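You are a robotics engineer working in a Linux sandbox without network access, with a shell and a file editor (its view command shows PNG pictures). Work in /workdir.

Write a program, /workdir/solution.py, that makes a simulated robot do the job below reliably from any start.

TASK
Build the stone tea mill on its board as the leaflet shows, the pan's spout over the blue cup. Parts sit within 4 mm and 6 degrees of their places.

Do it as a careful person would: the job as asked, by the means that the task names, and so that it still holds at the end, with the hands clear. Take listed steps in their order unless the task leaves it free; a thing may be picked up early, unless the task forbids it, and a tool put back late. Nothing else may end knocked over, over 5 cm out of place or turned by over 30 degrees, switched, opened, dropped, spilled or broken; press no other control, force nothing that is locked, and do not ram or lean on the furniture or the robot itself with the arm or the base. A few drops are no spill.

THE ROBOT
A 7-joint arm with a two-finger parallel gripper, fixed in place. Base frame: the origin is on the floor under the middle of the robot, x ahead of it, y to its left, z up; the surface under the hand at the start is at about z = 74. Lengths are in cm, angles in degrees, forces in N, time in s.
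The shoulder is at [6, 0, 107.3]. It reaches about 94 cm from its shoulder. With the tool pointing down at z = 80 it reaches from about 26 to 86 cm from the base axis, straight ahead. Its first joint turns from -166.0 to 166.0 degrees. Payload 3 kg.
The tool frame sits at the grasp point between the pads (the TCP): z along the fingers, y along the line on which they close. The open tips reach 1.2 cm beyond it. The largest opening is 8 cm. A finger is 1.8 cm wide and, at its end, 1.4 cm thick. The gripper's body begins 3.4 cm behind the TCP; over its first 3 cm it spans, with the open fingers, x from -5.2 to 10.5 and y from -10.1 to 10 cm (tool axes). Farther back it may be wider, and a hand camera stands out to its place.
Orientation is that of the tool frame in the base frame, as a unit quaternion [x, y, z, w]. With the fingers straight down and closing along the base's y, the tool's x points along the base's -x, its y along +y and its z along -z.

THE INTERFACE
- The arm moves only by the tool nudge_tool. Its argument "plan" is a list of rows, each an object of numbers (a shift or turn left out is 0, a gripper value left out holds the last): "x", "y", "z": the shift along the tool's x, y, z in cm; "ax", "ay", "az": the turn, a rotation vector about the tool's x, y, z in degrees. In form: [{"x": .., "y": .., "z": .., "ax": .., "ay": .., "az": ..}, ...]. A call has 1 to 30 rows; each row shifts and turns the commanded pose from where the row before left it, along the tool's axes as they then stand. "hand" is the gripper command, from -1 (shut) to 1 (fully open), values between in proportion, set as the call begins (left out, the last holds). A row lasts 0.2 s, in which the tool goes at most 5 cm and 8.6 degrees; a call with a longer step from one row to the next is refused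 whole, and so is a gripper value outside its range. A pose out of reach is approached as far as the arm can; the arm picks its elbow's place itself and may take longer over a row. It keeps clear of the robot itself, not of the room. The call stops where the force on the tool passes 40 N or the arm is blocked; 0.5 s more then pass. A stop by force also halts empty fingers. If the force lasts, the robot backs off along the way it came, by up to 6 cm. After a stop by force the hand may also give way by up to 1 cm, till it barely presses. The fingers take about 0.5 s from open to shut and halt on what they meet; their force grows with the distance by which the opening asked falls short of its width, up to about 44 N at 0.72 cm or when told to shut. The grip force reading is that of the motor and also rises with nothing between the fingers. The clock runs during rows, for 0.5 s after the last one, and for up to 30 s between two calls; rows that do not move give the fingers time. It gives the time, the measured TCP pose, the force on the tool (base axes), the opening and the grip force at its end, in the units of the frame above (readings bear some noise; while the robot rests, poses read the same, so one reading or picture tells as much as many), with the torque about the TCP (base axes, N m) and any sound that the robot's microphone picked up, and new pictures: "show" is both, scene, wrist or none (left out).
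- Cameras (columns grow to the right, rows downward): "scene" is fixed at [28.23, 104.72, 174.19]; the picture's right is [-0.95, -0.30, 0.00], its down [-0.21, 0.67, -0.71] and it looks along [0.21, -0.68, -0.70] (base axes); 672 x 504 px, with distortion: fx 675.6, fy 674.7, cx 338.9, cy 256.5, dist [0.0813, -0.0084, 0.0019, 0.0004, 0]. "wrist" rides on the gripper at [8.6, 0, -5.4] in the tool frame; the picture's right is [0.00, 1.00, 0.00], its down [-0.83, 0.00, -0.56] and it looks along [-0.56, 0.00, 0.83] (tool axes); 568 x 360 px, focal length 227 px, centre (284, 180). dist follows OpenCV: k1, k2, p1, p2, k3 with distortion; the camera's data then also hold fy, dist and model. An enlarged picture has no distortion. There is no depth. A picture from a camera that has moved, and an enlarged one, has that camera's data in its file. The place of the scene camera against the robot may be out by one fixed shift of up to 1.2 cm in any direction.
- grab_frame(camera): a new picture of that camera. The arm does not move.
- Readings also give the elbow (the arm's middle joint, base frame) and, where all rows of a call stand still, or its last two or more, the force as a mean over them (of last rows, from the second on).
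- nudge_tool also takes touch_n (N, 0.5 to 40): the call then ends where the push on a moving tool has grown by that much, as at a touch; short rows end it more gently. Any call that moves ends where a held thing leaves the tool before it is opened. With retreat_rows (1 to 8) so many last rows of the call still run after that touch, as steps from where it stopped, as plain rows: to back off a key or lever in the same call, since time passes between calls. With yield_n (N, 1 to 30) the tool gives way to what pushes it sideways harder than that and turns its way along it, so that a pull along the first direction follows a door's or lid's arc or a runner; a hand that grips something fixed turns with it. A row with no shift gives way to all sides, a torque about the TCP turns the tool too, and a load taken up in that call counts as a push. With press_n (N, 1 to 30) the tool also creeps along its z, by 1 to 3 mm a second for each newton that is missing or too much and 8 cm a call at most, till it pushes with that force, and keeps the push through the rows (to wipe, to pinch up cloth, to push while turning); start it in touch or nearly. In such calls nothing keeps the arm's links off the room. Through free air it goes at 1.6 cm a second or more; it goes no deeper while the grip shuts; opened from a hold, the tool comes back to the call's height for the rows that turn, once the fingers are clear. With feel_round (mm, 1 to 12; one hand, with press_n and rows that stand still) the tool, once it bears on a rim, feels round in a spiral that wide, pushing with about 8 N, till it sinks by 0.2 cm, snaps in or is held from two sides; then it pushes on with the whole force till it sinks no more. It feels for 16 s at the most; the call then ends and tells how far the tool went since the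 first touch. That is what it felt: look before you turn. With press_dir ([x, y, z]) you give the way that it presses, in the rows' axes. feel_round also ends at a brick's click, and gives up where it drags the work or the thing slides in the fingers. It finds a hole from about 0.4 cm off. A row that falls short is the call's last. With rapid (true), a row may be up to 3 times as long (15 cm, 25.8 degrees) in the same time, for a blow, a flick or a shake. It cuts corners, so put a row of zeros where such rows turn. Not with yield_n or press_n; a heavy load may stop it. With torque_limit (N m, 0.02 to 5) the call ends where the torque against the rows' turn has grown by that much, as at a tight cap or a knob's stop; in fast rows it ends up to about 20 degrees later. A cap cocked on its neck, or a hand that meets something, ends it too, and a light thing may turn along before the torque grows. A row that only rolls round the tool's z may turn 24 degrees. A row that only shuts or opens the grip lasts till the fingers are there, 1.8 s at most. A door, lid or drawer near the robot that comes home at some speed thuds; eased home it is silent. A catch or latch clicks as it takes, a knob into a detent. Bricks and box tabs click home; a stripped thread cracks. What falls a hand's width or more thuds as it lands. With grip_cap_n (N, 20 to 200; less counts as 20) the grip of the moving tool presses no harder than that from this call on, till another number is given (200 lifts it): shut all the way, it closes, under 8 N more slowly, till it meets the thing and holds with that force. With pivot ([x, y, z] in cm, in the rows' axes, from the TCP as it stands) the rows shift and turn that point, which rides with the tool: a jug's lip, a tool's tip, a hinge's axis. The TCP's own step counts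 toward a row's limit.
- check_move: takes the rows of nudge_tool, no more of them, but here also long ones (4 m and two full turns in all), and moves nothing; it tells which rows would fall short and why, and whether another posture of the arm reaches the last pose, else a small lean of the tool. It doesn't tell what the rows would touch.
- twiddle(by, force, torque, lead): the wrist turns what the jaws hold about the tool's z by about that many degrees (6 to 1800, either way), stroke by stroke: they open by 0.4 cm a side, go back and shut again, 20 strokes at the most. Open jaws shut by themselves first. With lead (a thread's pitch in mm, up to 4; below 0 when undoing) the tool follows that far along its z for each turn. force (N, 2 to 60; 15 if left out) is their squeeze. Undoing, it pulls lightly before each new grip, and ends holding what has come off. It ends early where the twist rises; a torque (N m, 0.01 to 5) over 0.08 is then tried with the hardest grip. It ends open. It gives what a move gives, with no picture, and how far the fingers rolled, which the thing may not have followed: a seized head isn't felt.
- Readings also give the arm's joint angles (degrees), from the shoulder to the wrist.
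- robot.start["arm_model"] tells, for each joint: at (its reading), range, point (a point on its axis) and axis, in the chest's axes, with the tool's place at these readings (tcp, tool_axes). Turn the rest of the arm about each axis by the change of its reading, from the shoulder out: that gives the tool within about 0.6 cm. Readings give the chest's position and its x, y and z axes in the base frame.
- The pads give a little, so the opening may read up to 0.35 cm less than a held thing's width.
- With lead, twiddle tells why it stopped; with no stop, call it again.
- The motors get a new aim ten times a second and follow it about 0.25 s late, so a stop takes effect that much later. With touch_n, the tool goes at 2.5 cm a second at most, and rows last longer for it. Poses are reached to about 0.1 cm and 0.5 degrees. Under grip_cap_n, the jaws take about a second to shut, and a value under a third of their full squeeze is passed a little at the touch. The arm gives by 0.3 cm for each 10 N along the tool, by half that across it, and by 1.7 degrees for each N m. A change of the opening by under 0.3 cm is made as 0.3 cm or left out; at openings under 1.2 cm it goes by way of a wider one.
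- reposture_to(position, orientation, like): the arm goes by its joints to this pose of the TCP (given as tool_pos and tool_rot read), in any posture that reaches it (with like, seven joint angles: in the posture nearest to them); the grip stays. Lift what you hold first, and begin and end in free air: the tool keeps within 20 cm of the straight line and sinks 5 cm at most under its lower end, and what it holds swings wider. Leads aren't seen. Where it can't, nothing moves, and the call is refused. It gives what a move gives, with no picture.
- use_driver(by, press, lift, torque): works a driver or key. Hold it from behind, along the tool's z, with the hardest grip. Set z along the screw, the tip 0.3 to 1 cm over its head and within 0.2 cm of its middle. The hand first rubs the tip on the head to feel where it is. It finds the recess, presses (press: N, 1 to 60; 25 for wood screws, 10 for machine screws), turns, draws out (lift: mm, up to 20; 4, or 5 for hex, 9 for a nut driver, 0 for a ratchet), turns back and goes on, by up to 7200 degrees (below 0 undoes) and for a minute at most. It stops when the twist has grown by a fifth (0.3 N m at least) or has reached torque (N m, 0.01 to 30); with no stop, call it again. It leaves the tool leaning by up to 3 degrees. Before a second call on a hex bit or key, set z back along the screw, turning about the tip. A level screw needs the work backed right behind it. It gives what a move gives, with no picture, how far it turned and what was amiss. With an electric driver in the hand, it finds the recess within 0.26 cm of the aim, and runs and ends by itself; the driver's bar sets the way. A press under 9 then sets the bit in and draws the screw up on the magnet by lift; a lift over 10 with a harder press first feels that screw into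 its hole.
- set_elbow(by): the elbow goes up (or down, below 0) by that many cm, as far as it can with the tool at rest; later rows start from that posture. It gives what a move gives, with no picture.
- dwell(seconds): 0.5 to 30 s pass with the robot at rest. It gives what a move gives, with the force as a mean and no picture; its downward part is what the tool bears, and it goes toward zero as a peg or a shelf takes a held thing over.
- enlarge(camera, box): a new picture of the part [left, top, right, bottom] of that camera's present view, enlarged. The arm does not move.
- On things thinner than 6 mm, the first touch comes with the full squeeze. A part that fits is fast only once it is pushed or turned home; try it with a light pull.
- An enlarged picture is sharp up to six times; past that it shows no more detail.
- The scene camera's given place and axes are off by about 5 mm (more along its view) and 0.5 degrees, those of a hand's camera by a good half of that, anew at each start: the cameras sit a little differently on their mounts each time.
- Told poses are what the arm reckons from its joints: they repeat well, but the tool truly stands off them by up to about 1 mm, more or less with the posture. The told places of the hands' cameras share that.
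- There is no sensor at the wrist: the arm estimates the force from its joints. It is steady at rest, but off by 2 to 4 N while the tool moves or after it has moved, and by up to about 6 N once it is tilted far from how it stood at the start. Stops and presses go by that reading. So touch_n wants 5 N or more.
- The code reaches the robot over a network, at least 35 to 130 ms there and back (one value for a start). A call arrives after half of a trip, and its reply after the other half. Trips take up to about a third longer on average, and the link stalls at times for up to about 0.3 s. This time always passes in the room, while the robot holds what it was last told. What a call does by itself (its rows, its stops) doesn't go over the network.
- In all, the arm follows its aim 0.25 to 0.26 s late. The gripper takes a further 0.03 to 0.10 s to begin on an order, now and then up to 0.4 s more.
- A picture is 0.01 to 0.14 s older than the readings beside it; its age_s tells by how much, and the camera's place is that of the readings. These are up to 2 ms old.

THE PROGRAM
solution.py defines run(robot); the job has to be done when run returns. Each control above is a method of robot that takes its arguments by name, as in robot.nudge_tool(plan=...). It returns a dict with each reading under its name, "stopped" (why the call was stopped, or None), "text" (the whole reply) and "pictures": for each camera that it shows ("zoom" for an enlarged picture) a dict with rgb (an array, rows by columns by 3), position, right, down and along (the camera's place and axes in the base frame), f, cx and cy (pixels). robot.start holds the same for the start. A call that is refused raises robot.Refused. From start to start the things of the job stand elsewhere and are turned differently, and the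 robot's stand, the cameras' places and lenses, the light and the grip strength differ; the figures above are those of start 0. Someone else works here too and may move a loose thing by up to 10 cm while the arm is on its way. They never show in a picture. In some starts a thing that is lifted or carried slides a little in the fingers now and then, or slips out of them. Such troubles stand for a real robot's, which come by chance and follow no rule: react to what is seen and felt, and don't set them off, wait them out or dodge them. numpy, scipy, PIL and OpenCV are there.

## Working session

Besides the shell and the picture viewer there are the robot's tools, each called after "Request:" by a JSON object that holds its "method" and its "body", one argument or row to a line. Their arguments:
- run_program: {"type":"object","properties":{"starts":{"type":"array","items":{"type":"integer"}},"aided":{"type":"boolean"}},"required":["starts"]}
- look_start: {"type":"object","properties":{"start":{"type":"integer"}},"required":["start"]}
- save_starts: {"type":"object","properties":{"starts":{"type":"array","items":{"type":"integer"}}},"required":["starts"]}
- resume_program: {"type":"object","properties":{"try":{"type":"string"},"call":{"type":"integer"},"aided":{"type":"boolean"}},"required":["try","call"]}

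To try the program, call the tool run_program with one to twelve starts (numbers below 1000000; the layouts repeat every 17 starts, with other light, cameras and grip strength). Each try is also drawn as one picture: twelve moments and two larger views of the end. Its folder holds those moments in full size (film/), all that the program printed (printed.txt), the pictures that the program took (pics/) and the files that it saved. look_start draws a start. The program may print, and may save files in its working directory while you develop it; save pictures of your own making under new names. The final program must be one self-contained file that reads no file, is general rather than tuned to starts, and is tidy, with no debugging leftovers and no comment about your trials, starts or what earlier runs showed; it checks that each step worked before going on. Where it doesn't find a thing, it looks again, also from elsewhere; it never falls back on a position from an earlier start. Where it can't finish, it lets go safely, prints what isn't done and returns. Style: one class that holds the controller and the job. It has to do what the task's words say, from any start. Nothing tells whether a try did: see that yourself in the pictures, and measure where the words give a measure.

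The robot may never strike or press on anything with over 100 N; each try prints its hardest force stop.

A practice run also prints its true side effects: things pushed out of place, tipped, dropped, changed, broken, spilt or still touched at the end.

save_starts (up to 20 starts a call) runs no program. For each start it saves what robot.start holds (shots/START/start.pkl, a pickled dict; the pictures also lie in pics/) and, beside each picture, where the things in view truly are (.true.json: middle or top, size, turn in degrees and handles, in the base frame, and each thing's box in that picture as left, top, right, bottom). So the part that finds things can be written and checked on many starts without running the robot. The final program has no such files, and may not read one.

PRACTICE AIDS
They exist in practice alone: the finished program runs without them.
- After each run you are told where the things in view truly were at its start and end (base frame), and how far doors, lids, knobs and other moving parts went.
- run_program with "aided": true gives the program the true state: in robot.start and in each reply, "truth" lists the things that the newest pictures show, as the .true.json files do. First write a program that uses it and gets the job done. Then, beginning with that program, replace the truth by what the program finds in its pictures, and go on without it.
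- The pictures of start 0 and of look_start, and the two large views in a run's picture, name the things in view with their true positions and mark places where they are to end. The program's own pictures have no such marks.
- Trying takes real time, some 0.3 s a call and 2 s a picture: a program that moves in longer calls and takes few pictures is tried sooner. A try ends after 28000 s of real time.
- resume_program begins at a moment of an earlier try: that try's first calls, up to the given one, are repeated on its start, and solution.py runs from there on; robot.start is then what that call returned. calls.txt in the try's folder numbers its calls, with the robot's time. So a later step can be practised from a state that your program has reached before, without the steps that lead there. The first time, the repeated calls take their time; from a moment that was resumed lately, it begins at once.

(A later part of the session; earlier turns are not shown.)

```bash
cd /workdir && cat src/f_room.py && cat dev/wrap.py
```

```text
# ---------------------------------------------------------------- room to move

CELL, MARGINS, FLOOR = 0.25, (0.15, 0.5, 1.0, 1.6, 2.4), TABLE + 0.25
LANES = list(product((0, -10, 10), (0, -7, 7, 14, 21)))     # bulges in bearing and radius


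def to_polar(tool):
    """A tool pose as bearing, radius, height, turn against the arm and lean."""
    arm, upright = tool[:2, 3] - SHOULDER[:2], tool @ DOWN
    yaw = yaw_of(upright)
    lean = to_twist(turn('z', -yaw) @ upright)[3:5]
    return np.array([heading(arm), np.hypot(*arm), tool[2, 3], wrap(yaw - heading(arm), -135), *lean])


def from_polar(v):
    return (shift(*SHOULDER[:2]) @ turn('z', v[0]) @ shift(v[1], 0, v[2]) @ turn('z', v[3])
            @ from_twist([0, 0, 0, *v[4:], 0]) @ DOWN)


def paced(path, step):
    """Poses along a line of polar poses, at most a step apart and slow at both ends."""
    poses = [from_polar(v) for v in path]
    spent = np.cumsum([0] + [max(way / step, angle / 7.5) + 1e-6
                             for way, angle in map(apart, poses, poses[1:])])
    rows = np.arange(1, np.ceil(spent[-1]) + 3)
    done = np.cumsum(np.minimum(3, np.minimum(rows, rows[::-1])))
    return [from_polar([np.interp(share * spent[-1], spent, column) for column in np.transpose(path)])
            for share in done / done[-1] if spent[-1] > 0.01]


def rows_along(poses):
    return [dict(zip(('x', 'y', 'z', 'ax', 'ay', 'az'), to_twist(inv(a) @ b).tolist()))
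            for a, b in zip(poses, poses[1:])]


def wrist_of(tool):
    """The frame of the arm's wrist, which sits behind the hand and towards the elbow."""
    up, flange = -tool[:3, 2], apply(tool, (0, 0, -20.7))
    towards = flange - SHOULDER - (0, 0, 25)
    out = unit(towards - up * (towards @ up))
    return frame(np.column_stack([out, np.cross(up, out), up]), flange - 8.8 * out)


def within_reach(tool):
    arm = tool[:2, 3] - SHOULDER[:2]
    return (tool[2, 2] < -0.15
            and YAW_RANGE[0] < wrap(yaw_of(tool @ DOWN) - heading(arm), -135) < YAW_RANGE[1]
            and 18 < np.linalg.norm(wrist_of(tool)[:3, 3] - SHOULDER) < REACH)


def cells(pts):
    return tuple(np.clip(pts[:, :2] / CELL + 480.5, 0, 959).astype(int).T)


def height_map(things):
    heights = np.zeros((960, 960), np.float32)
    for shape, pose in things:
        pts = apply(pose, skin_of(shape))
        np.maximum.at(heights, cells(pts), pts[:, 2])
    return heights


def lies_on(upper, lower):
    """Whether one (shape, pose) pair is over another."""
    top, bottom = height_map([upper]), height_map([lower])
    return np.sign(top - bottom)[(top > 0) & (bottom > 0)].sum() > 8


def make_relief(things):
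    """A map of the heights of some things, with a layer grown by each of the margins."""
    heights, layers = height_map(things), []
    for margin in MARGINS:
        disc = cv2.getStructuringElement(cv2.MORPH_ELLIPSE, (2 * round(margin / CELL) + 1,) * 2)
        layers.append(np.maximum(cv2.dilate(heights, disc) + margin, FLOOR))
    return np.dstack(layers)


def shortfall(relief, tool, load):
    """How far the hand, with more points in its frame, must rise to keep each margin."""
    pts = np.vstack([apply(tool, np.vstack([BODY_POINTS, load])),
                     apply(wrist_of(tool), WRIST_POINTS)])
    return (relief[cells(pts)] - pts[:, 2:]).max(0)


def rate(relief, tool, load, play=0):
    """A pose of the tool, raised by up to some play, with a cost for being cramped or awkward."""
    if not within_reach(tool):
        return Record(cost=np.inf, tool=tool)
    short, polar = shortfall(relief, tool, load), to_polar(tool)
    lift = max(short[0], 0)
    cost = ((short > lift) @ (0, 8, 3, 1, 0.3) + 3 * lift
            + np.hypot(*polar[4:]) / 7 + ((polar[3] - 30) / 150) ** 2)
    return Record(cost=np.inf if lift > play else cost, tool=shift(z=lift) @ tool)


def cheapest(options):
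    """The options that can be had, by their cost."""
    return sorted((option for option in options if option.cost < np.inf), key=attrgetter('cost'))


def way_out(pose):
    """The direction in which the fingers come off a part: along it if it stands, else up."""
    return pose[:3, 2] * np.sign(pose[2, 2]) if abs(pose[2, 2]) > 0.7 else np.array([0, 0, 1.0])


def clear_of(shape, pose, tool):
    """A tool pose drawn back till the fingers are off a part."""
    way = way_out(pose)
    top = (apply(pose, skin_of(shape)) @ way).max()
    return shift(*way * (top - tool[:3, 3] @ way + 2)) @ tool


def grips_of(part, hold, pose):
    """Poses of the tool in a part's frame that come from above and keep the hand off it."""
    way, hand = way_out(pose), np.vstack([hold.load[::3], BODY_POINTS[BODY_POINTS[:, 2] > -7]])
    for spin, flip in product(hold.spins, (0, 180) if part.faces == 1 else (0,)):
        level = turn('z', spin) @ shift(*hold.at) @ turn('z', hold.across + flip)
        if abs((pose @ level)[:3, 1] @ way) < (0.5 if len(hold.spins) == 1 else 0.09):
            for pitch in range(-180, 180, 10):
                grip = level @ turn('y', pitch) @ DOWN
                if (pose @ grip)[2, 2] < -0.45 and outside_shape(part.shape, apply(grip, hand)).min() > 0.05:
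                    yield grip


def rests_of(part, hold, grip):
    """Poses in which a gripped part may be put on the table, each with a cost for its lean."""
    level = turn('z', 90 - heading(grip[:2, 1])) @ shift(*-part.shape.middle)
    return [Record(cost=25 + abs(lean) / 3, pose=resting(part.shape, turn('y', lean) @ level))
            for lean in {side * lean for lean in hold.leans for side in (-1, 1)} - {-180}]



# ======== development wrapper
import pickle, os, time as _time, traceback
np.set_printoptions(precision=2, suppress=True, linewidth=200)
_EV = []; _OUT = open('log.txt', 'w'); _S = Record(n=0, truth=[], b=None, depth=0, t=0, quiet=0)
DROP = {}
_NAMES = {id(v): k for k, v in globals().items() if isinstance(v, Record) and hasattr(v, 'solid')}
_TRUE = {'mill leg':'LEG','powder cup':'CUP','mill seat':'SEAT','copper pan':'PAN','bed stone':'BED','runner stone':'RUNNER','crank arm':'CRANK','crank handle':'HANDLE','hopper':'HOPPER','mill brush':'BRUSH','peg rack':'RACK','mill board':'BOARD','leaflet':'LEAFLET'}
def _log(*a): print(f'{_S.n:3d}', ' ' * _S.depth, *a, file=_OUT, flush=True)
_print = print
def print(*a, **k):
    if 'file' not in k: _log('PRINT', *a); a = (f'[{_S.n}]',) + tuple(str(x)[:90] for x in a)
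    _print(*a, **k)
class _Proxy:
    def __init__(s, r): s._r = r; s.start = r.start; s.Refused = r.Refused; _S.truth = r.start.get('truth') or []
    def __getattr__(s, name):
        f = getattr(s._r, name)
        def g(**kw):
            _S.n += 1
            r = f(**kw)
            if r.get('truth'): _S.truth = r['truth']
            _S.t = r.get('time', _S.t)
            if name == 'check_move' and 'would fall short' in r: _log('check_move', str(r['would fall short'])[:100])
            if name == 'nudge_tool' and (r['stopped'] or len(kw) > 1):
                _log('nudge', len(kw['plan']), {k: np.round(v, 2).tolist() for k, v in kw.items() if k != 'plan'}, 'pos', np.array(r['tool_pos']), 'F', np.array(r['wrist_force']), 'w', r['grip_width'], r['finger_force'], str(r['stopped'] or '')[:60])
            for k in r:
                if 'sound' in k or 'heard' in k: _log('SOUND', r[k])
            return r
        return g
_make_view = make_view
def make_view(p, m, o):
    v = _make_view(p, m, o); v.n = _S.n; _EV.append(('view', _S.n, o)); return v
def _against_truth(shape, pose):
    n = _NAMES[id(shape)]; mid = apply(pose, shape.middle)
    T = [t for t in _S.truth if _TRUE.get(t['name']) == n]
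    if not T: return ''
    t = min(T, key=lambda t: np.linalg.norm(mid - t['centre']))
    ye = '' if shape.round and n != 'RUNNER' else ' yaw %.1f' % wrap(yaw_of(pose) - t['yaw'] - 180 * (n == 'CRANK'))
    return f"| vs truth {mid - t['centre']}{ye} tilt {t['tilt']}"
_fit = fit; _search = search
def fit(shape, pose, views, slack, others=(), axes=None, **k):
    f = _fit(shape, pose, views, slack, others, axes, **k)
    if not _S.quiet:
        ax = frame(pos=apply(pose, shape.middle)) if axes is None else axes
        d = to_twist(inv(ax) @ f.pose @ inv(pose) @ ax)
        _log('fit', _NAMES[id(shape)], 'q %.2f n %d' % (f.quality, f.count), 'moved %.2f/%.1f lean %.1f' % (np.linalg.norm(d[:3]), np.linalg.norm(d[3:]), lean_of(f.pose)), _against_truth(shape, f.pose))
        _EV.append(('fit', _S.n, _NAMES[id(shape)], pose, f.pose, [v.n for v in views], [(_NAMES[id(s)], p) for s, p in others], _S.b.mount, slack, axes, _S.truth))
    return f
def search(shape, *a, **k):
    t = _time.time(); _S.quiet += 1; f = _search(shape, *a, **k); _S.quiet -= 1
    _log('search', _NAMES[id(shape)], *(['none'] if f is None else ['q %.2f tint %.2f merit %.2f' % (f.quality, f.tint, f.merit), apply(f.pose, shape.middle), 'yaw %.0f lean %.0f' % (yaw_of(f.pose), lean_of(f.pose)), _against_truth(shape, f.pose)]), '%.0fs' % (_time.time() - t))
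    return f
def _traced(name):
    f = getattr(TeaMillBuilder, name)
    def g(s, *a, **k):
        _log(name, *[x for x in a if isinstance(x, (str, bool)) or getattr(x, 'shape', 0) == (3,)], 't=%.0f' % _S.t); _S.depth += 1
        if name in ('work_on', 'check'): pickle.dump({k: v for k, v in vars(s).items() if k != 'robot'}, open(f'state_{_S.n:04d}.pkl', 'wb'))
        if name == 'find_tumbled': _EV.append(('tumbled', _S.n, a[0], [v.n for v in a[1]], a[2], dict(s.poses), s.colour, s.mount, _S.truth))
        try: return f(s, *a, **k)
        finally:
            if name == 'review': _log('mounted', len(s.mounted), 'lost', list(s.lost))
            if name == 'grasp' and s.held: _log('hold', s.hold.at, 'polar', to_polar(s.tool).round(0))
            _S.depth -= 1
    setattr(TeaMillBuilder, name, g)
for _n in 'survey seek find_socket work_on grasp insert set_down check review find_tumbled'.split():
    if hasattr(TeaMillBuilder, _n): _traced(_n)
_follow = TeaMillBuilder.follow
def _dropping(s, poses, **o):
    if s.held and len(poses) > 14 and not o and _S.rng.random() < DROP.get(s.held, 0):
        DROP[s.held] = 0; k = int(_S.rng.integers(0, len(poses) - 2))
        rows = rows_along([s.tool] + poses); _log('INJECT drop', s.held, 'row', k, 'of', len(rows))
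        for first in range(0, k, 30): s.read(s.robot.nudge_tool(plan=rows[first:min(k, first + 30)]))
        s.robot.nudge_tool(plan=rows[k:k + 2], hand=min(1, (s.opening + 1.2) / 4 - 1))
        r = dict(s.robot.nudge_tool(plan=[{'x': 0}])); r['stopped'] = 'the held thing left the tool'
        _log('bottom at %.1f' % (apply(s.poses[s.held], skin_of(SHAPES[s.held]))[:, 2].min() - TABLE), 'inland %.1f' % s.inland(s.middle(s.held)))
        s.read(r)
    return _follow(s, poses, **o)
TeaMillBuilder.follow = _dropping
def run(robot):
    t0 = _time.time(); _S.rng = np.random.default_rng(int(abs(np.sum(robot.start['tool_pos'])) * 1000))
    b = _S.b = TeaMillBuilder(_Proxy(robot))
    try:
        if RESUME:
            _S.n = int(RESUME[-8:-4]); tool = b.tool; vars(b).update(pickle.load(open(RESUME, 'rb')))
            b.survey = lambda: None
        b.build()
    except BaseException:
        _log(traceback.format_exc()); raise
    finally:
        pickle.dump(_EV, open('events.pkl', 'wb')); _log('real %.0f s' % (_time.time() - t0), 'mount', to_twist(inv(MOUNT) @ b.mount))
```

```bash
cd /workdir && sed -n 1,330p src/g_robot.py
```

```text
# ---------------------------------------------------------------- the job

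class TeaMillBuilder:
    """Controller and job.  A step that goes wrong raises RuntimeError and is tried anew."""

    def __init__(self, robot):
        self.robot = robot
        self.mount = MOUNT              # the camera's place on the tool
        self.bias = np.zeros(3)         # of the told tool place against the camera's
        self.colour = None              # of the table
        self.area = None                # the outline of the stretch of table that is in use
        self.poses = {}                 # of every thing that is known, by name
        self.lost = {}                  # the point where each missing thing was last
        self.mounted = []               # the parts that sit on the mill
        self.focus = None               # the point where the hand last worked
        self.held = None                # the part in the fingers,
        self.hold = None                # how it was taken
        self.grip = None                # and its pose in the tool's frame
        self.doubt = 0                  # how much choices vary, so that a failed one isn't repeated
        self.random = np.random.default_rng(0)
        self.read(robot.start)

    # ------------------------------------------------------------ what is known

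    def thing(self, name):
        return SHAPES[name], self.poses[name]

    def others(self, *names):
        return [self.thing(name) for name in self.poses if name not in names]

    def middle(self, name):
        return apply(self.poses[name], SHAPES[name].middle)

    def home_of(self, name):
        return self.poses[PARTS[name].on] @ PARTS[name].home

    def inland(self, point):
        """How far a point is inside of the stretch of table that is in use."""
        return cv2.pointPolygonTest(self.area, (float(point[0]), float(point[1])), True)

    def update(self, name, pose):
        """Note a thing's pose; what is mounted goes along with the board."""
        if name == 'board':
            for part in self.mounted:
                self.poses[part] = pose @ inv(self.poses[name]) @ self.poses[part]
        if name in LEGS and pose[2, 2] < -0.9:
            pose = pose @ END_FOR_END
        if lean_of(pose) < 2.5 and abs(pose[2, 3] - TABLE) < 0.25:
            pose = shift(*pose[:2, 3], TABLE) @ turn('z', yaw_of(pose))
        self.poses[name] = pose
        self.lost.pop(name, None)

    def lose(self, name):
        self.lost[name] = self.middle(name)
        del self.poses[name]
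        if name == self.held:
            self.held = None

    def accept(self, name):
        """Count a part as mounted if it sits at home on all that it needs; tell whether it does."""
        part = PARTS[name]
        if name == self.held or name not in self.poses or set(part.needs) - {'board', *self.mounted}:
            return False
        pose, home = self.poses[name], self.home_of(name)
        if part.shape is RUNNER and self.crank_in_runner():
            home = shift(*home[:3, 3]) @ turn('z', yaw_of(pose))
        if not sits(part, pose, home):
            return False
        if part.shape is not CRANK and part.shape is not HANDLE:    # those two may sag
            yaw = yaw_of(pose if part.faces == 1 else self.poses['board'])
            self.poses[name] = shift(*pose[:2, 3], home[2, 3]) @ turn('z', yaw)
        self.mounted.append(name)
        return True

    def crank_in_runner(self):
        """Whether the crank sits in the runner, which then is turned as the crank is."""
        if 'crank arm' not in self.poses or self.held == 'crank arm':
            return False
        crank, runner = self.poses['crank arm'], self.poses['runner stone']
        runner = runner @ turn('z', yaw_of(inv(runner @ IN_SOCKET) @ crank))
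        if not sits(PARTS['crank arm'], crank, runner @ IN_SOCKET):
            return False
        self.poses['runner stone'] = runner
        return True

    # ------------------------------------------------------------ moving

    def read(self, reply):
        rot = Rotation.from_quat(reply['tool_rot']).as_matrix()
        self.tool, self.opening = frame(rot, reply['tool_pos'] + self.bias), reply['grip_width']
        if self.held:
            self.poses[self.held] = self.tool @ self.grip
            self.focus = self.middle(self.held)
            if 'left the tool' in str(reply['stopped']) or self.opening < self.hold.width - 1:
                self.lose(self.held)
                raise RuntimeError('it slipped out of the fingers')
        return reply['stopped']

    def load(self):
        """Points of the fingers and of what they hold, in the tool's frame."""
        pts = hull(fingers(self.opening), 0.5)
        if self.held:
            pts = np.vstack([pts, apply(self.grip, skin_of(SHAPES[self.held])[::11])])
        return pts

    def follow(self, poses, **options):
        """Lead the tool through some poses; tell why it stopped, if it did."""
        rows = rows_along([self.tool] + poses)
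        for first in range(0, len(rows), 30):
            stopped = self.read(self.robot.nudge_tool(plan=rows[first:first + 30], **options))
            if stopped:
                return stopped
        return None

    def slide(self, goal, touch, step=0.5):
        """Go straight to a pose; tell whether a touch ended the move."""
        twist = to_twist(inv(self.tool) @ goal)
        count = int(max(np.linalg.norm(twist[:3]) / step, np.linalg.norm(twist[3:]) / 4)) + 1
        poses = [self.tool @ from_twist(twist * (i + 1) / count) for i in range(count)]
        return bool(self.follow(poses, touch_n=touch))

    def glide(self, goal):
        """Go gently to a pose close by."""
        if self.follow(paced([to_polar(self.tool), to_polar(goal)], 1)):
            raise RuntimeError('the hand was stopped')

    def set_fingers(self, opening, squeeze=200):
        self.follow([self.tool], hand=opening / 4 - 1, grip_cap_n=squeeze)

    def route(self, goal):
        """Poses that lead up, round the shoulder and down to a goal, clear of everything.

        The empty hand goes high.  A part is carried slowly and low, round tall things
        and well inside of the table.
        """
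        start, end = to_polar(self.tool), to_polar(goal)
        far = np.linalg.norm(goal[:2, 3] - self.tool[:2, 3]) > 15
        relief = np.maximum(make_relief(self.others(self.held)),
                            TABLE + (11 if far and not self.held else 2))
        load, share, lanes = self.load(), np.linspace(0, 1, 30)[:, None], []
        for bulge in LANES if far and self.held else LANES[:1]:
            path = start + share * (end - start) + np.sin(np.pi * share) * (*bulge, 0, 0, 0, 0)
            poses = [from_polar(v) for v in path]
            least = path[:, 2] + [shortfall(relief, pose, load)[3] for pose in poses]
            least[[0, -1]] = np.maximum(least, path[:, 2])[[0, -1]]
            if self.held:
                steps = np.r_[0, np.linalg.norm(np.diff([pose[:2, 3] for pose in poses], axis=0), axis=1)]
                way = np.cumsum(steps)
                path[:, 2] = (least - np.abs(way - way[:, None])).max(1)
                cost = steps @ [1 + 0.3 * (z - TABLE) + 1.5 * max(6 - self.inland(pose[:2, 3]), 0)
                                + 50 * (not within_reach(pose)) for z, pose in zip(path[:, 2], poses)]
            else:
                path[:, 2], cost = least.max(), 0
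            lanes.append(Record(cost=cost, path=path))
        path = cheapest(lanes)[0].path
        return [pose for leg in ([start, path[0]], path, [path[-1], end])
                for pose in paced(leg, 2 if self.held else 4.5)]

    def can_follow(self, poses):
        some = [self.tool] + poses[::-1][::len(poses) // 29 + 1][::-1]
        return not poses or 'would fall short' not in self.robot.check_move(plan=rows_along(some))

    def travel(self, goals):
        """Go to the first of some poses that the arm can reach; give its index."""
        for index, goal in enumerate(goals[:16]):
            poses = self.route(goal)
            if self.can_follow(poses):
                stopped = self.follow(poses)
                if stopped or apart(self.tool, goal)[0] > 1:
                    raise RuntimeError(f'the arm did not arrive ({stopped})')
                return index
        raise RuntimeError('out of reach')

    # ------------------------------------------------------------ looking

    def snap(self, box=None):
        """A view of the wrist camera, or of a part of its picture."""
        if box is None:
            picture = self.robot.grab_frame(camera='wrist')['pictures']['wrist']
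        else:
            picture = self.robot.enlarge(camera='wrist', box=box)['pictures']['zoom']
        view = make_view(picture, self.mount, self.opening)
        self.bias += 0.3 * (view.tool - self.tool)[:3, 3]
        self.tool = view.tool
        return view

    def zoom(self, pts, border):
        """A view that is enlarged round some points."""
        pixels, depth = project(view_from(self.tool, self.mount, self.opening), pts)
        border = border * WRIST_F / np.median(depth)
        lo, hi = (pixels.min(0) - border).clip(0), np.minimum(pixels.max(0) + border, WRIST_SIZE)
        size = WRIST_SIZE * max(0.2, *(hi - lo) / WRIST_SIZE)
        if size[0] > 0.8 * WRIST_SIZE[0]:
            return self.snap()
        corner = np.clip((lo + hi - size) / 2, 0, WRIST_SIZE - size)
        return self.snap(np.r_[corner, corner + size].astype(int).tolist())

    def look(self, name):
        return self.zoom(apply(self.poses[name], skin_of(SHAPES[name])[::11]), 1.2)

    def view_point(self, point, swing, distance, slant):
        """Bring the camera to a side of a point, counted from the robot's; tell whether it got there."""
        relief, load, poses = make_relief(self.others(self.held)), self.load(), []
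        bearing = heading(SHOULDER - point) + swing
        place = apply(shift(*point) @ turn('z', bearing) @ turn('y', slant), (0, 0, distance))
        for pitch, yaw in product((0, -15, -30, 15), (0, 25, -25, 50, -50)):
            tool = (shift(*place) @ turn('z', bearing + 180 + yaw) @ turn('y', pitch) @ DOWN
                    @ shift(*-self.mount[:3, 3]))
            tool = shift(z=max(0, shortfall(relief, tool, load)[-1])) @ tool
            poses += [tool] * bool(within_reach(tool))
        with suppress(RuntimeError):
            return self.travel(poses) >= 0
        return False

    def refine(self, name, views, slack=None):
        """Fit a thing to some views; tell whether it is seen there, or None if it can't be."""
        shape, pose = self.thing(name)
        if slack is None:
            slack = LEVEL if lean_of(pose) < 0.1 else FREE / 2
        found = fit(shape, pose, views, slack, self.others(name), reach=0.6)
        if found.count < 40:
            return None
        if found.quality > SEEN:
            self.update(name, found.pose)
        return found.quality > SEEN

    def measure(self, name, slack=None):
        """Refine a thing's pose from where the camera is; tell how far it was off."""
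        before = self.middle(name)
        if self.refine(name, [self.look(name)], slack) is False:
            raise RuntimeError(f'the {name} is not where it was')
        return np.linalg.norm(self.middle(name) - before)

    def measure_grip(self):
        """Measure how the held part sits in the fingers, where it may have slid or swung."""
        view, shape, best = self.look(self.held), SHAPES[self.held], None
        for swing, slip in product((0, -15, 15, -30, 30), (0, 0.8)):
            guess = shift(z=-slip) @ view.tool @ turn('y', swing) @ self.grip
            found = fit(shape, guess, [view], np.array([0.5, 0.1, 0.5, 3, 6, 3]),
                        axes=view.tool, reach=0.4)
            if found.count >= 40 and (best is None or found.quality > best.quality + 0.03):
                best = found
            if best and best.quality > 0.5:
                break
        if best is None or best.quality < SEEN:
            if self.opening < 0.6:
                self.lose(self.held)
            raise RuntimeError('it is not in the fingers as it was')
        self.grip, self.poses[self.held] = inv(view.tool) @ best.pose, best.pose

    def find_upright(self, name, views, centre, reach):
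        """Search some views for a thing that stands on the table; tell whether it was found."""
        shape = SHAPES[name]
        found = search(shape, upright_guesses(shape, views, self.colour, centre, reach), views,
                       self.colour, LEVEL * (1, 1, 10 if shape.round else 1, 1, 1, 1), self.others(name))
        if found is None or found.merit < 0.17:
            return False
        self.update(name, found.pose)
        return True

    def find_tumbled(self, name, views, centre):
        """Search some views for a part that may lie anyhow; tell whether it was found."""
        shape, others = SHAPES[name], self.others(name, self.held)
        guesses = tumbled_guesses(shape, views, self.colour, centre, 22, others, self.random)
        found = search(shape, guesses, views, self.colour, 2 * FREE, others)
        if found is None:
            return False
        found = fit(shape, found.pose, views, FREE, others, reach=0.3)
        if found.quality > SEEN + 0.05:
            self.update(name, found.pose)
        return name in self.poses

    def sweep(self, bearing):
        """Views from high above the table, along some arcs round the shoulder."""
        views = []
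        for radius, swings in SWEEP:
            for swing in swings:
                with suppress(RuntimeError):
                    self.travel([from_polar([bearing + swing, radius, TABLE + 32, 0, 0, 0])])
                    views += [self.snap(box) for box in (None, [14, 0, 298, 180], [270, 0, 554, 180])]
        return views

    def survey(self):
        """Find the board, calibrate the camera on it and find everything else."""
        scene = self.robot.start['pictures']['scene']
        eye, along = np.array(scene['position']), np.array(scene['along'])
        centre = eye + along * (TABLE - eye[2]) / along[2]
        views = []
        for swing in (0, 35, -35):
            views += self.sweep(heading(centre - SHOULDER) + swing)
            self.colour = table_colour(views)
            if self.find_upright('board', views, centre, 45 + abs(swing)):
                break
        else:
            raise RuntimeError('the board was not found')
        middle, behind = self.middle('board'), apply(self.poses['board'], (0, 30, 0))
        self.find_upright('leaflet', views, behind, 30)
        close = [self.snap() for swing in (-80, 0, 90) if self.view_point(middle, swing, 25, 30)]
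        views += close
        self.mount, self.poses['board'] = calibrate(views, self.poses['board'])
        self.find_upright('leaflet', views, behind, 30)
        for name in SEARCH_ORDER:
            if not self.find_upright(name, views, middle, 65) and name in PARTS:
                self.lost[name] = middle
        self.area = cv2.convexHull(np.vstack([apply(pose, skin_of(shape))[:, :2]
                                              for shape, pose in self.others()]).astype(np.float32))

    def review(self, point, follow=3):
        """Look at a place from all round, and bring what is known of the things there up to date."""
        top = make_relief(self.others(self.held))[cells(point[None])].max()
        point = np.r_[point[:2], (TABLE + top) / 2 + 1]
        views = [view for swing in (-120, -60, 0, 70, 140) if self.view_point(point, swing, 27, 33)
                 for view in (self.snap(), self.zoom(point[None], 10.5))]
        found, sound = [], {self.held}
        for _ in range(2):
            found += [name for name in list(self.lost) if self.find_tumbled(name, views, point)]
            for name in ['board', 'rack', 'leaflet', *reversed(PARTS)]:
                if (name not in self.poses or name in sound
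                        or np.linalg.norm(self.middle(name) - point) > 18 + SHAPES[name].radius):
                    continue
                if name not in PARTS:
                    if self.refine(name, views) is False:
                        self.find_upright(name, views, self.middle(name), 15)
                elif self.is_covered(name, sound):
                    pass
                elif self.refine(name, views, FREE / 2) is False:
                    self.lose(name)
                    continue
                sound.add(name)
        self.mounted = []
```

```bash
cd /workdir && sed -n 330,626p src/g_robot.py
```

```text
        self.mounted = []
        for name in PARTS:
            self.accept(name)
        for name in found:
            if follow and name in self.poses and np.linalg.norm((self.middle(name) - point)[:2]) > 9:
                self.lose(name)
                self.review(self.lost[name], follow - 1)

    def is_covered(self, name, sound):
        """Whether a mounted part is hidden under one that was just seen to be in its place."""
        cover = HIDDEN_BY.get(name)
        if cover not in sound or cover not in self.mounted or PARTS[cover].on not in self.poses:
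            return False
        off = misfit(PARTS[cover], self.poses[cover], self.home_of(cover))
        return (np.abs(off[:3]) < (0.33, 0.55, 2.5)).all()

    def seek(self, name):
        """Look for a missing part in ever farther places."""
        lo, hi = self.area.min((0, 1)), self.area.max((0, 1))
        places = [np.r_[place, TABLE] for place in lattice(lo, hi, 22) if self.inland(place) > -12]
        last = self.lost[name]
        for place in [last] + sorted(places, key=lambda place: np.linalg.norm(place - last)):
            self.review(place)
            if name in self.poses:
                return True
        return False

    def find_socket(self):
        """Go round the runner till its socket shows; tell whether it did."""
        name = 'runner stone'
        for swing in (0, -80, 80, 160, -130, 40, -40, 120):
            if self.view_point(self.middle(name), swing, 20, 45):
                view = self.look(name)
                if self.refine(name, [view]) is False:
                    raise RuntimeError(f'the {name} is not where it was')
                pose = face_socket(self.poses[name], view, self.others(name))
                if pose is not None:
                    self.poses[name] = pose
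                    self.refine(name, [view])
                    return True
        return False

    # ------------------------------------------------------------ planning

    def homes(self, name, hold, grip, relief):
        """The ways in which a gripped part can go home, the best first."""
        home, options = self.home_of(name), []
        for turned in alike(PARTS[name]) if hold.fits else []:
            option = rate(relief, home @ turned @ grip, hold.load)
            option.turned = turned
            options.append(option)
        return cheapest(options)

    def plan(self, name, aside, without=None):
        """Grips with room both where a part is and where it goes, the best first.

        A part goes aside if that is asked for, or to be taken anew if no grip lets it go home.
        """
        part, pose = PARTS[name], self.poses[name]
        relief, bare = make_relief(self.others(name, without)), make_relief([])
        picks, plans = [], []
        for rank, hold in enumerate(part.holds):
            for grip in grips_of(part, hold, pose):
                pick = rate(relief, pose @ grip, hold.load, hold.play)
                pick.cost += rank + self.doubt * self.random.random()
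                pick.hold, pick.grip = hold, inv(pose) @ pick.tool
                picks.append(pick)
        for pick in cheapest(picks):
            if len(plans) > 20 and pick.cost > min(plan.cost for plan in plans):
                break
            pick.hover = clear_of(part.shape, pose, pick.tool)
            if shortfall(relief, pick.hover, pick.hold.load)[0] > 0:
                continue
            ends = [] if aside else self.homes(name, pick.hold, pick.grip, relief)[:1]
            for rest in rests_of(part, pick.hold, pick.grip):
                tool = rest.pose @ pick.grip
                end = rate(bare, shift(55) @ turn('z', -yaw_of(tool @ DOWN)) @ tool, pick.hold.load, 0.7)
                ends.append(Record(cost=rest.cost + end.cost, tool=None))
            plans += [Record(**{**vars(pick), 'cost': pick.cost + end.cost, 'end': end.tool})
                      for end in cheapest(ends)[:2]]
        return cheapest(plans)

    def free_spots(self):
        """Poses of the tool that put the held part down in the open, the best first."""
        part, relief = PARTS[self.held], make_relief(self.others(self.held))
        room = CELL * cv2.distanceTransform(np.uint8(relief[..., 0] <= FLOOR), cv2.DIST_L2, 5)
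        radius, places, spots = np.hypot(*(part.shape.hi - part.shape.middle)[:2]), [], []
        for place in lattice(self.area.min((0, 1)), self.area.max((0, 1)), 3):
            free = min(room[cells(place[None])][0], self.inland(place) + 1) - radius
            cost = (0.08 * np.linalg.norm(place - self.tool[:2, 3]) - min(free, 9)
                    + (np.linalg.norm(place - SHOULDER[:2]) / 12 - 4.4) ** 2)
            places += [Record(cost=cost, at=place)] * int(free > 1)
        grip, first = inv(self.grip), part.holds[0]
        for place, rest in product(cheapest(places)[:10], rests_of(part, self.hold, grip)):
            for yaw in range(0, 360, 30):
                pose = shift(*place.at) @ turn('z', yaw) @ rest.pose
                spot = rate(relief, pose @ grip, self.hold.load, 0.8)
                spot.cost += place.cost + rest.cost + (1 + self.doubt) * self.random.random()
                if part.shape is CRANK:
                    spot.cost += min(rate(relief, pose @ shift(*first.at) @ DOWN, first.load).cost, 20)
                spots.append(spot)
        return [spot.tool for spot in cheapest(spots)]

    def peeks(self, name, tool):
        """Tool poses near a given one from which a thing shows past the held part."""
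        relief, load, options = make_relief(self.others(self.held)), self.load(), []
        for offset in product((0, 4, 8, -5), (0, -6, 6, -12, 12), (0, 6)):
            pose = shift(*apply(turn('z', yaw_of(tool @ DOWN)), offset)) @ tool
            pose = shift(z=max(0, shortfall(relief, pose, load)[3])) @ pose
            if within_reach(pose):
                things = self.others(name, self.held) + [(SHAPES[self.held], pose @ self.grip)]
                view = view_from(pose, self.mount, self.opening)
                count = len(edges_in_sight(view, *self.thing(name), things))
                options.append(Record(cost=-count / (20 + apart(pose, tool)[0]), tool=pose))
        return [option.tool for option in cheapest(options)]

    def in_the_way(self, name):
        """The loose parts that lie on the board or on a part, with that part: the topmost first."""
        loose = [other for other in reversed(PARTS)
                 if other in self.poses and other not in (*self.mounted, self.held)]
        pile = [other for other in loose if other == name
                or any(lies_on(self.thing(other), self.thing(under)) for under in ('board', name))]
        return sorted(pile, key=lambda lower: any(
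            lies_on(self.thing(upper), self.thing(lower))
            for upper in pile if upper not in (lower, PARTS[lower].on)))

    # ------------------------------------------------------------ handling

    def grasp(self, name, plans):
        """Close the fingers on a part, by the first of some plans that the arm can follow."""
        for plan in plans[:40]:
            onward = [] if plan.end is None else paced(np.linspace(
                to_polar(plan.tool), to_polar(plan.end), 9), 4.5)
            if self.can_follow(self.route(shift(z=1.5) @ plan.hover) + [plan.tool] * 2 + onward):
                break
        else:
            raise RuntimeError('no grip is within reach')
        self.set_fingers(plan.hold.gap)
        self.travel([shift(z=1.5) @ plan.hover])
        if self.measure(name) > 0.8:
            raise RuntimeError('it has moved')
        goal = self.poses[name] @ plan.grip
        if self.slide(clear_of(*self.thing(name), goal), 8) or self.slide(goal, 8):
            raise RuntimeError('the fingers met something')
        if self.measure(name) > 0.4:
            raise RuntimeError('it has moved')
        self.set_fingers(0, PARTS[name].squeeze)
        if abs(self.opening - plan.hold.width) > 0.5:
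            self.set_fingers(plan.hold.gap)
            raise RuntimeError('the fingers missed it')
        self.held, self.hold, self.grip = name, plan.hold, inv(self.tool) @ self.poses[name]
        self.measure_grip()

    def lift(self):
        """Draw the held part off the table, or out of what it sticks in."""
        part, pose = PARTS[self.held], self.poses[self.held]
        way = way_out(pose)
        if part.on in self.poses and misfit(part, pose, self.home_of(self.held))[:2].max() < part.entry:
            way = -pose[:3, :3] @ part.way if part.shape is CRANK else way
        self.glide(shift(*3 * way) @ self.tool)
        self.measure_grip()

    def let_go(self):
        """Open the fingers, draw them off the part and see how it stands."""
        name, self.held = self.held, None
        self.update(name, self.poses[name])
        self.set_fingers(self.hold.gap)
        self.glide(shift(z=1.5) @ clear_of(*self.thing(name), self.tool))
        self.measure(name, FREE / 2)

    def set_down(self):
        """Put the held part down in the open, as upright as the grip allows."""
        spots = self.free_spots()
        spot = spots[self.travel([shift(z=2) @ spot for spot in spots])]
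        pose = spot @ self.grip
        with suppress(RuntimeError):
            self.measure_grip()
        if self.held:
            self.slide(shift(z=-0.3) @ pose @ inv(self.grip), 6, 0.25)
            self.let_go()

    def insert(self, name, turned):
        """Bring the held part over its seat, measure both, and push it home by touch."""
        part = PARTS[name]

        def tool_at(short, rise=0, aside=(0, 0, 0)):
            """The tool's pose with the part so far short of home, and so far over that."""
            return (shift(z=rise) @ self.home_of(name) @ shift(*(aside - short * part.way)) @ turned
                    @ inv(self.grip))

        for attempt in range(4):
            self.travel(self.peeks(part.on, tool_at(part.entry + 0.5, 1.5)))
            self.measure_grip()
            self.measure(part.on)
            self.travel([tool_at(part.entry + 0.5, 1.5)])
            self.measure_grip()
            aside = np.cross(part.way, self.random.normal(0, 0.07 * attempt, 3))
            if not self.slide(tool_at(part.entry + 0.3, 0, aside), 6):
                for _ in range(3):
                    self.slide(tool_at(-part.past, 0, aside), 6, 0.25)
                    if misfit(part, self.poses[name] @ inv(turned), self.home_of(name))[0] < 0.25:
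                        return
            self.slide(tool_at(part.entry + 0.5, 0, aside), 20)
        raise RuntimeError('it does not go in')

    def pick(self, name, aside):
        """Take a part, or a neighbour that leaves no room for that; tell whether it may go home."""
        self.focus = self.middle(name)
        if SHAPES[name] is RUNNER and not aside:
            aside = not self.find_socket()
        plans = self.plan(name, aside)
        loose = [other for other in PARTS if other in self.poses and other not in (name, *self.mounted)]
        for other in sorted(loose, key=lambda other: np.linalg.norm(self.middle(other) - self.focus))[:4]:
            if not plans and self.plan(name, aside, other):
                plans = self.plan(other, True)
                if plans:
                    name, aside, self.focus = other, True, self.middle(other)
        self.grasp(name, plans)
        self.lift()
        return not aside

    def work_on(self, name):
        """Mount a part, or do the next thing that leads to that."""
        pile = self.in_the_way(name)
        ready = set(pile) <= {name}
        if self.held:
            ready = ready and self.held == name and self.random.random() < 0.5
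        else:
            ready = self.pick(pile[0], not ready)
        homes = ready and self.homes(name, self.hold, inv(self.grip), make_relief(self.others(name)))
        if not homes:
            self.set_down()
            return
        self.insert(name, homes[0].turned)
        self.let_go()
        if not self.accept(name):
            raise RuntimeError('it does not sit as it should')

    def check(self):
        """Look the whole mill over and turn the crank to the front; tell whether all is well."""
        self.focus = apply(self.poses['board'], (-3, 0, 0))
        self.review(self.focus)
        if len(self.mounted) < len(PARTS):
            return False
        askew = wrap(yaw_of(self.poses['crank arm']) - yaw_of(self.poses['board']) - 90)
        if abs(askew) < 2.5:
            return True
        self.grasp('crank handle', self.plan('crank handle', False))
        axis, start = shift(*self.poses['runner stone'][:3, 3]), self.tool
        swings = [axis @ turn('z', angle) @ inv(axis)
                  for angle in np.linspace(0, np.clip(-askew, -40, 40), 21)]
        self.follow([swing @ start for swing in swings[1:]], touch_n=12)
        for name in ('runner stone', 'crank arm'):
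            self.poses[name] = self.tool @ inv(start) @ self.poses[name]
        self.let_go()
        return False

    def assemble(self):
        """Mount the parts in their order, till all is checked or one of them defies every try."""
        tries = Counter()
        while True:
            name = next((name for name in PARTS if name not in self.mounted), 'the last check')
            self.doubt = 2 * tries[name]
            tries[name] += 1
            if tries[name] > 12 or name in self.lost and not self.seek(name):
                return name
            try:
                if name not in PARTS:
                    if self.check():
                        return None
                elif name not in self.mounted:
                    self.work_on(name)
            except (RuntimeError, self.robot.Refused) as trouble:
                print(f'{name}: {trouble}')
                self.review(self.focus)

    def build(self):
        try:
            self.survey()
            failed = self.assemble()
        except (RuntimeError, self.robot.Refused) as trouble:
            failed = trouble
        with suppress(RuntimeError, self.robot.Refused):
            if self.held:
                self.set_down()
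        with suppress(RuntimeError, self.robot.Refused):
            if not self.held:
                self.travel([from_polar([to_polar(self.tool)[0], 45, TABLE + 36, 0, 0, 0])])
        if failed:
            missing = ', '.join(name for name in PARTS if name not in self.mounted)
            print(f'Not done ({failed}). Not mounted: {missing or "nothing"}.')
        else:
            print('The tea mill is built.')


def run(robot):
    TeaMillBuilder(robot).build()
```

View /workdir/start0/pics/000_scene.png

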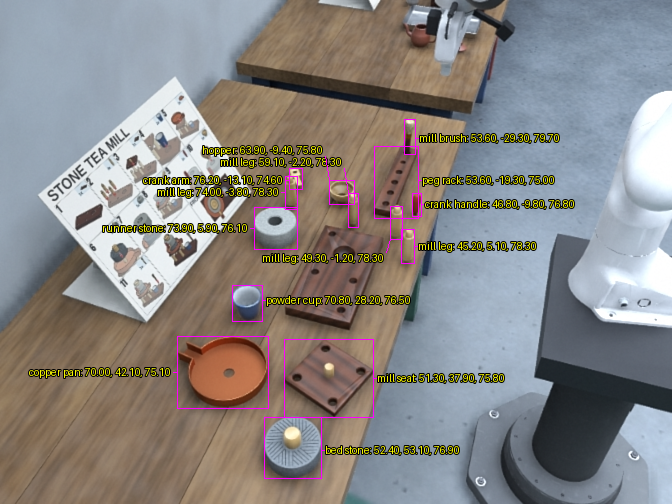

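```bash
cd /workdir && ls runs | tail -12; cat dev/show.sh; ls runs/017*14* | head -30; grep -n "PRINT" runs/017*14*/log.txt
```

```text
016_start3
016_start5
016_start8
016_start9
017_start1
017_start11
017_start14
017_start16
017_start3
017_start4
017_start6
017_start7
#!/bin/bash
# show.sh run from to [width]
awk -v a=$2 -v b=$3 '$1>=a && $1<=b' /workdir/runs/$1/log.txt | cut -c1-${4:-175}
calls.txt
events.pkl
film
film.png
log.txt
pics
printed.txt
solution.py
state_0074.pkl
state_0098.pkl
state_0123.pkl
state_0148.pkl
state_0172.pkl
state_0196.pkl
state_0220.pkl
state_0244.pkl
state_0268.pkl
state_0308.pkl
state_0327.pkl
state_0353.pkl
state_0378.pkl
state_0402.pkl
state_0426.pkl
state_0446.pkl
state_0465.pkl
state_0496.pkl
state_0503.pkl
state_0522.pkl
state_0541.pkl
358:475  PRINT pan: it is not in the fingers as it was
439:553  PRINT leg 2: out of reach
```

```bash
cd /workdir && cat dev/env.py dev/ev.py dev/t10.py; nproc; free -g | head -2
```

```text
import glob; exec(''.join(open(f).read() for f in sorted(glob.glob('/workdir/src/?_*.py')))); exec(open('/workdir/dev/viz.py').read())
# ev.py run n1 n2 ... : overlays of fits
import sys
exec(open('/workdir/dev/env.py').read())
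class Run:
    def __init__(s,name):
        s.dir='/workdir/runs/'+name; s.ev=pickle.load(open(s.dir+'/events.pkl','rb'))
        vs=[e for e in s.ev if e[0]=='view']
        fs=sorted((f for f in glob.glob(s.dir+'/pics/*.png') if 'scene' not in f and '/000_' not in f),key=lambda f:int(f.split('/')[-1].split('_')[0]))
        s.files={e[1]:(f,e[2]) for e,f in zip(vs,fs[-len(vs):])}
    def view(s,n,mount):
        f,o=s.files[n]; v=make_view(pic(f),mount,o); v.n=n; return v
    def fits(s): return [e for e in s.ev if e[0]=='fit']
if __name__=='__main__' and len(sys.argv)>2 and sys.argv[0].endswith('ev.py'):
    R=Run(sys.argv[1]); ims=[]
    for n in map(int,sys.argv[2:]):
        e=[e for e in R.fits() if e[1]==n][-1]; v=R.view(e[5][-1],e[7])
        im=overlay(v,[(globals()[e[2]],e[4],[(globals()[s],p) for s,p in e[6]])]); ims.append(cv2.resize(im,(568,360)))
    sheet(ims,cols=min(len(ims),2))
exec(open('/workdir/dev/env.py').read())
import sys
def builder(f):
    b=TeaMillBuilder.__new__(TeaMillBuilder); vars(b).update(dict(doubt=0,lost={},hold=None)); vars(b).update(pickle.load(open(f,'rb')))
    if getattr(b,'area',None) is None: b.area=cv2.convexHull(np.vstack([apply(p,skin_of(s))[:,:2] for s,p in b.others()]).astype(np.float32))
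    return b
if __name__=='__main__' and sys.argv[0].endswith('t10.py'):
  for run in sys.argv[1:]:
    fs=sorted(glob.glob(f'/workdir/runs/{run}/state_*.pkl')); area=builder(fs[0]).area
    for f in fs:
        b=builder(f); b.area=area
        if b.held: continue
        name=next(n for n in PARTS if n not in b.mounted); t=time.time(); pile=b.in_the_way(name); P=b.plan(name,False); t1=time.time()
        if not P: print(f[-7:],name,'NONE'); continue
        p=P[0]; b.held,b.hold,b.grip,b.tool,b.opening=name,p.hold,inv(p.grip),shift(z=3)@p.tool,p.hold.width
        r=b.route(shift(z=3)@p.end) if p.end is not None else []; t2=time.time(); sp=b.free_spots()
        print(f[-7:],name,pile,len(P),'cost %.1f'%p.cost,p.hold.at,to_polar(p.tool).round(0),None if p.end is None else to_polar(p.end).round(0),'rows',len(r),'spots',len(sp),'%.1f %.1f %.1f s'%(t1-t,t2-t1,time.time()-t2))
2
               total        used        free      shared  buff/cache   available
Mem:               3           0           3           0           0           3
```

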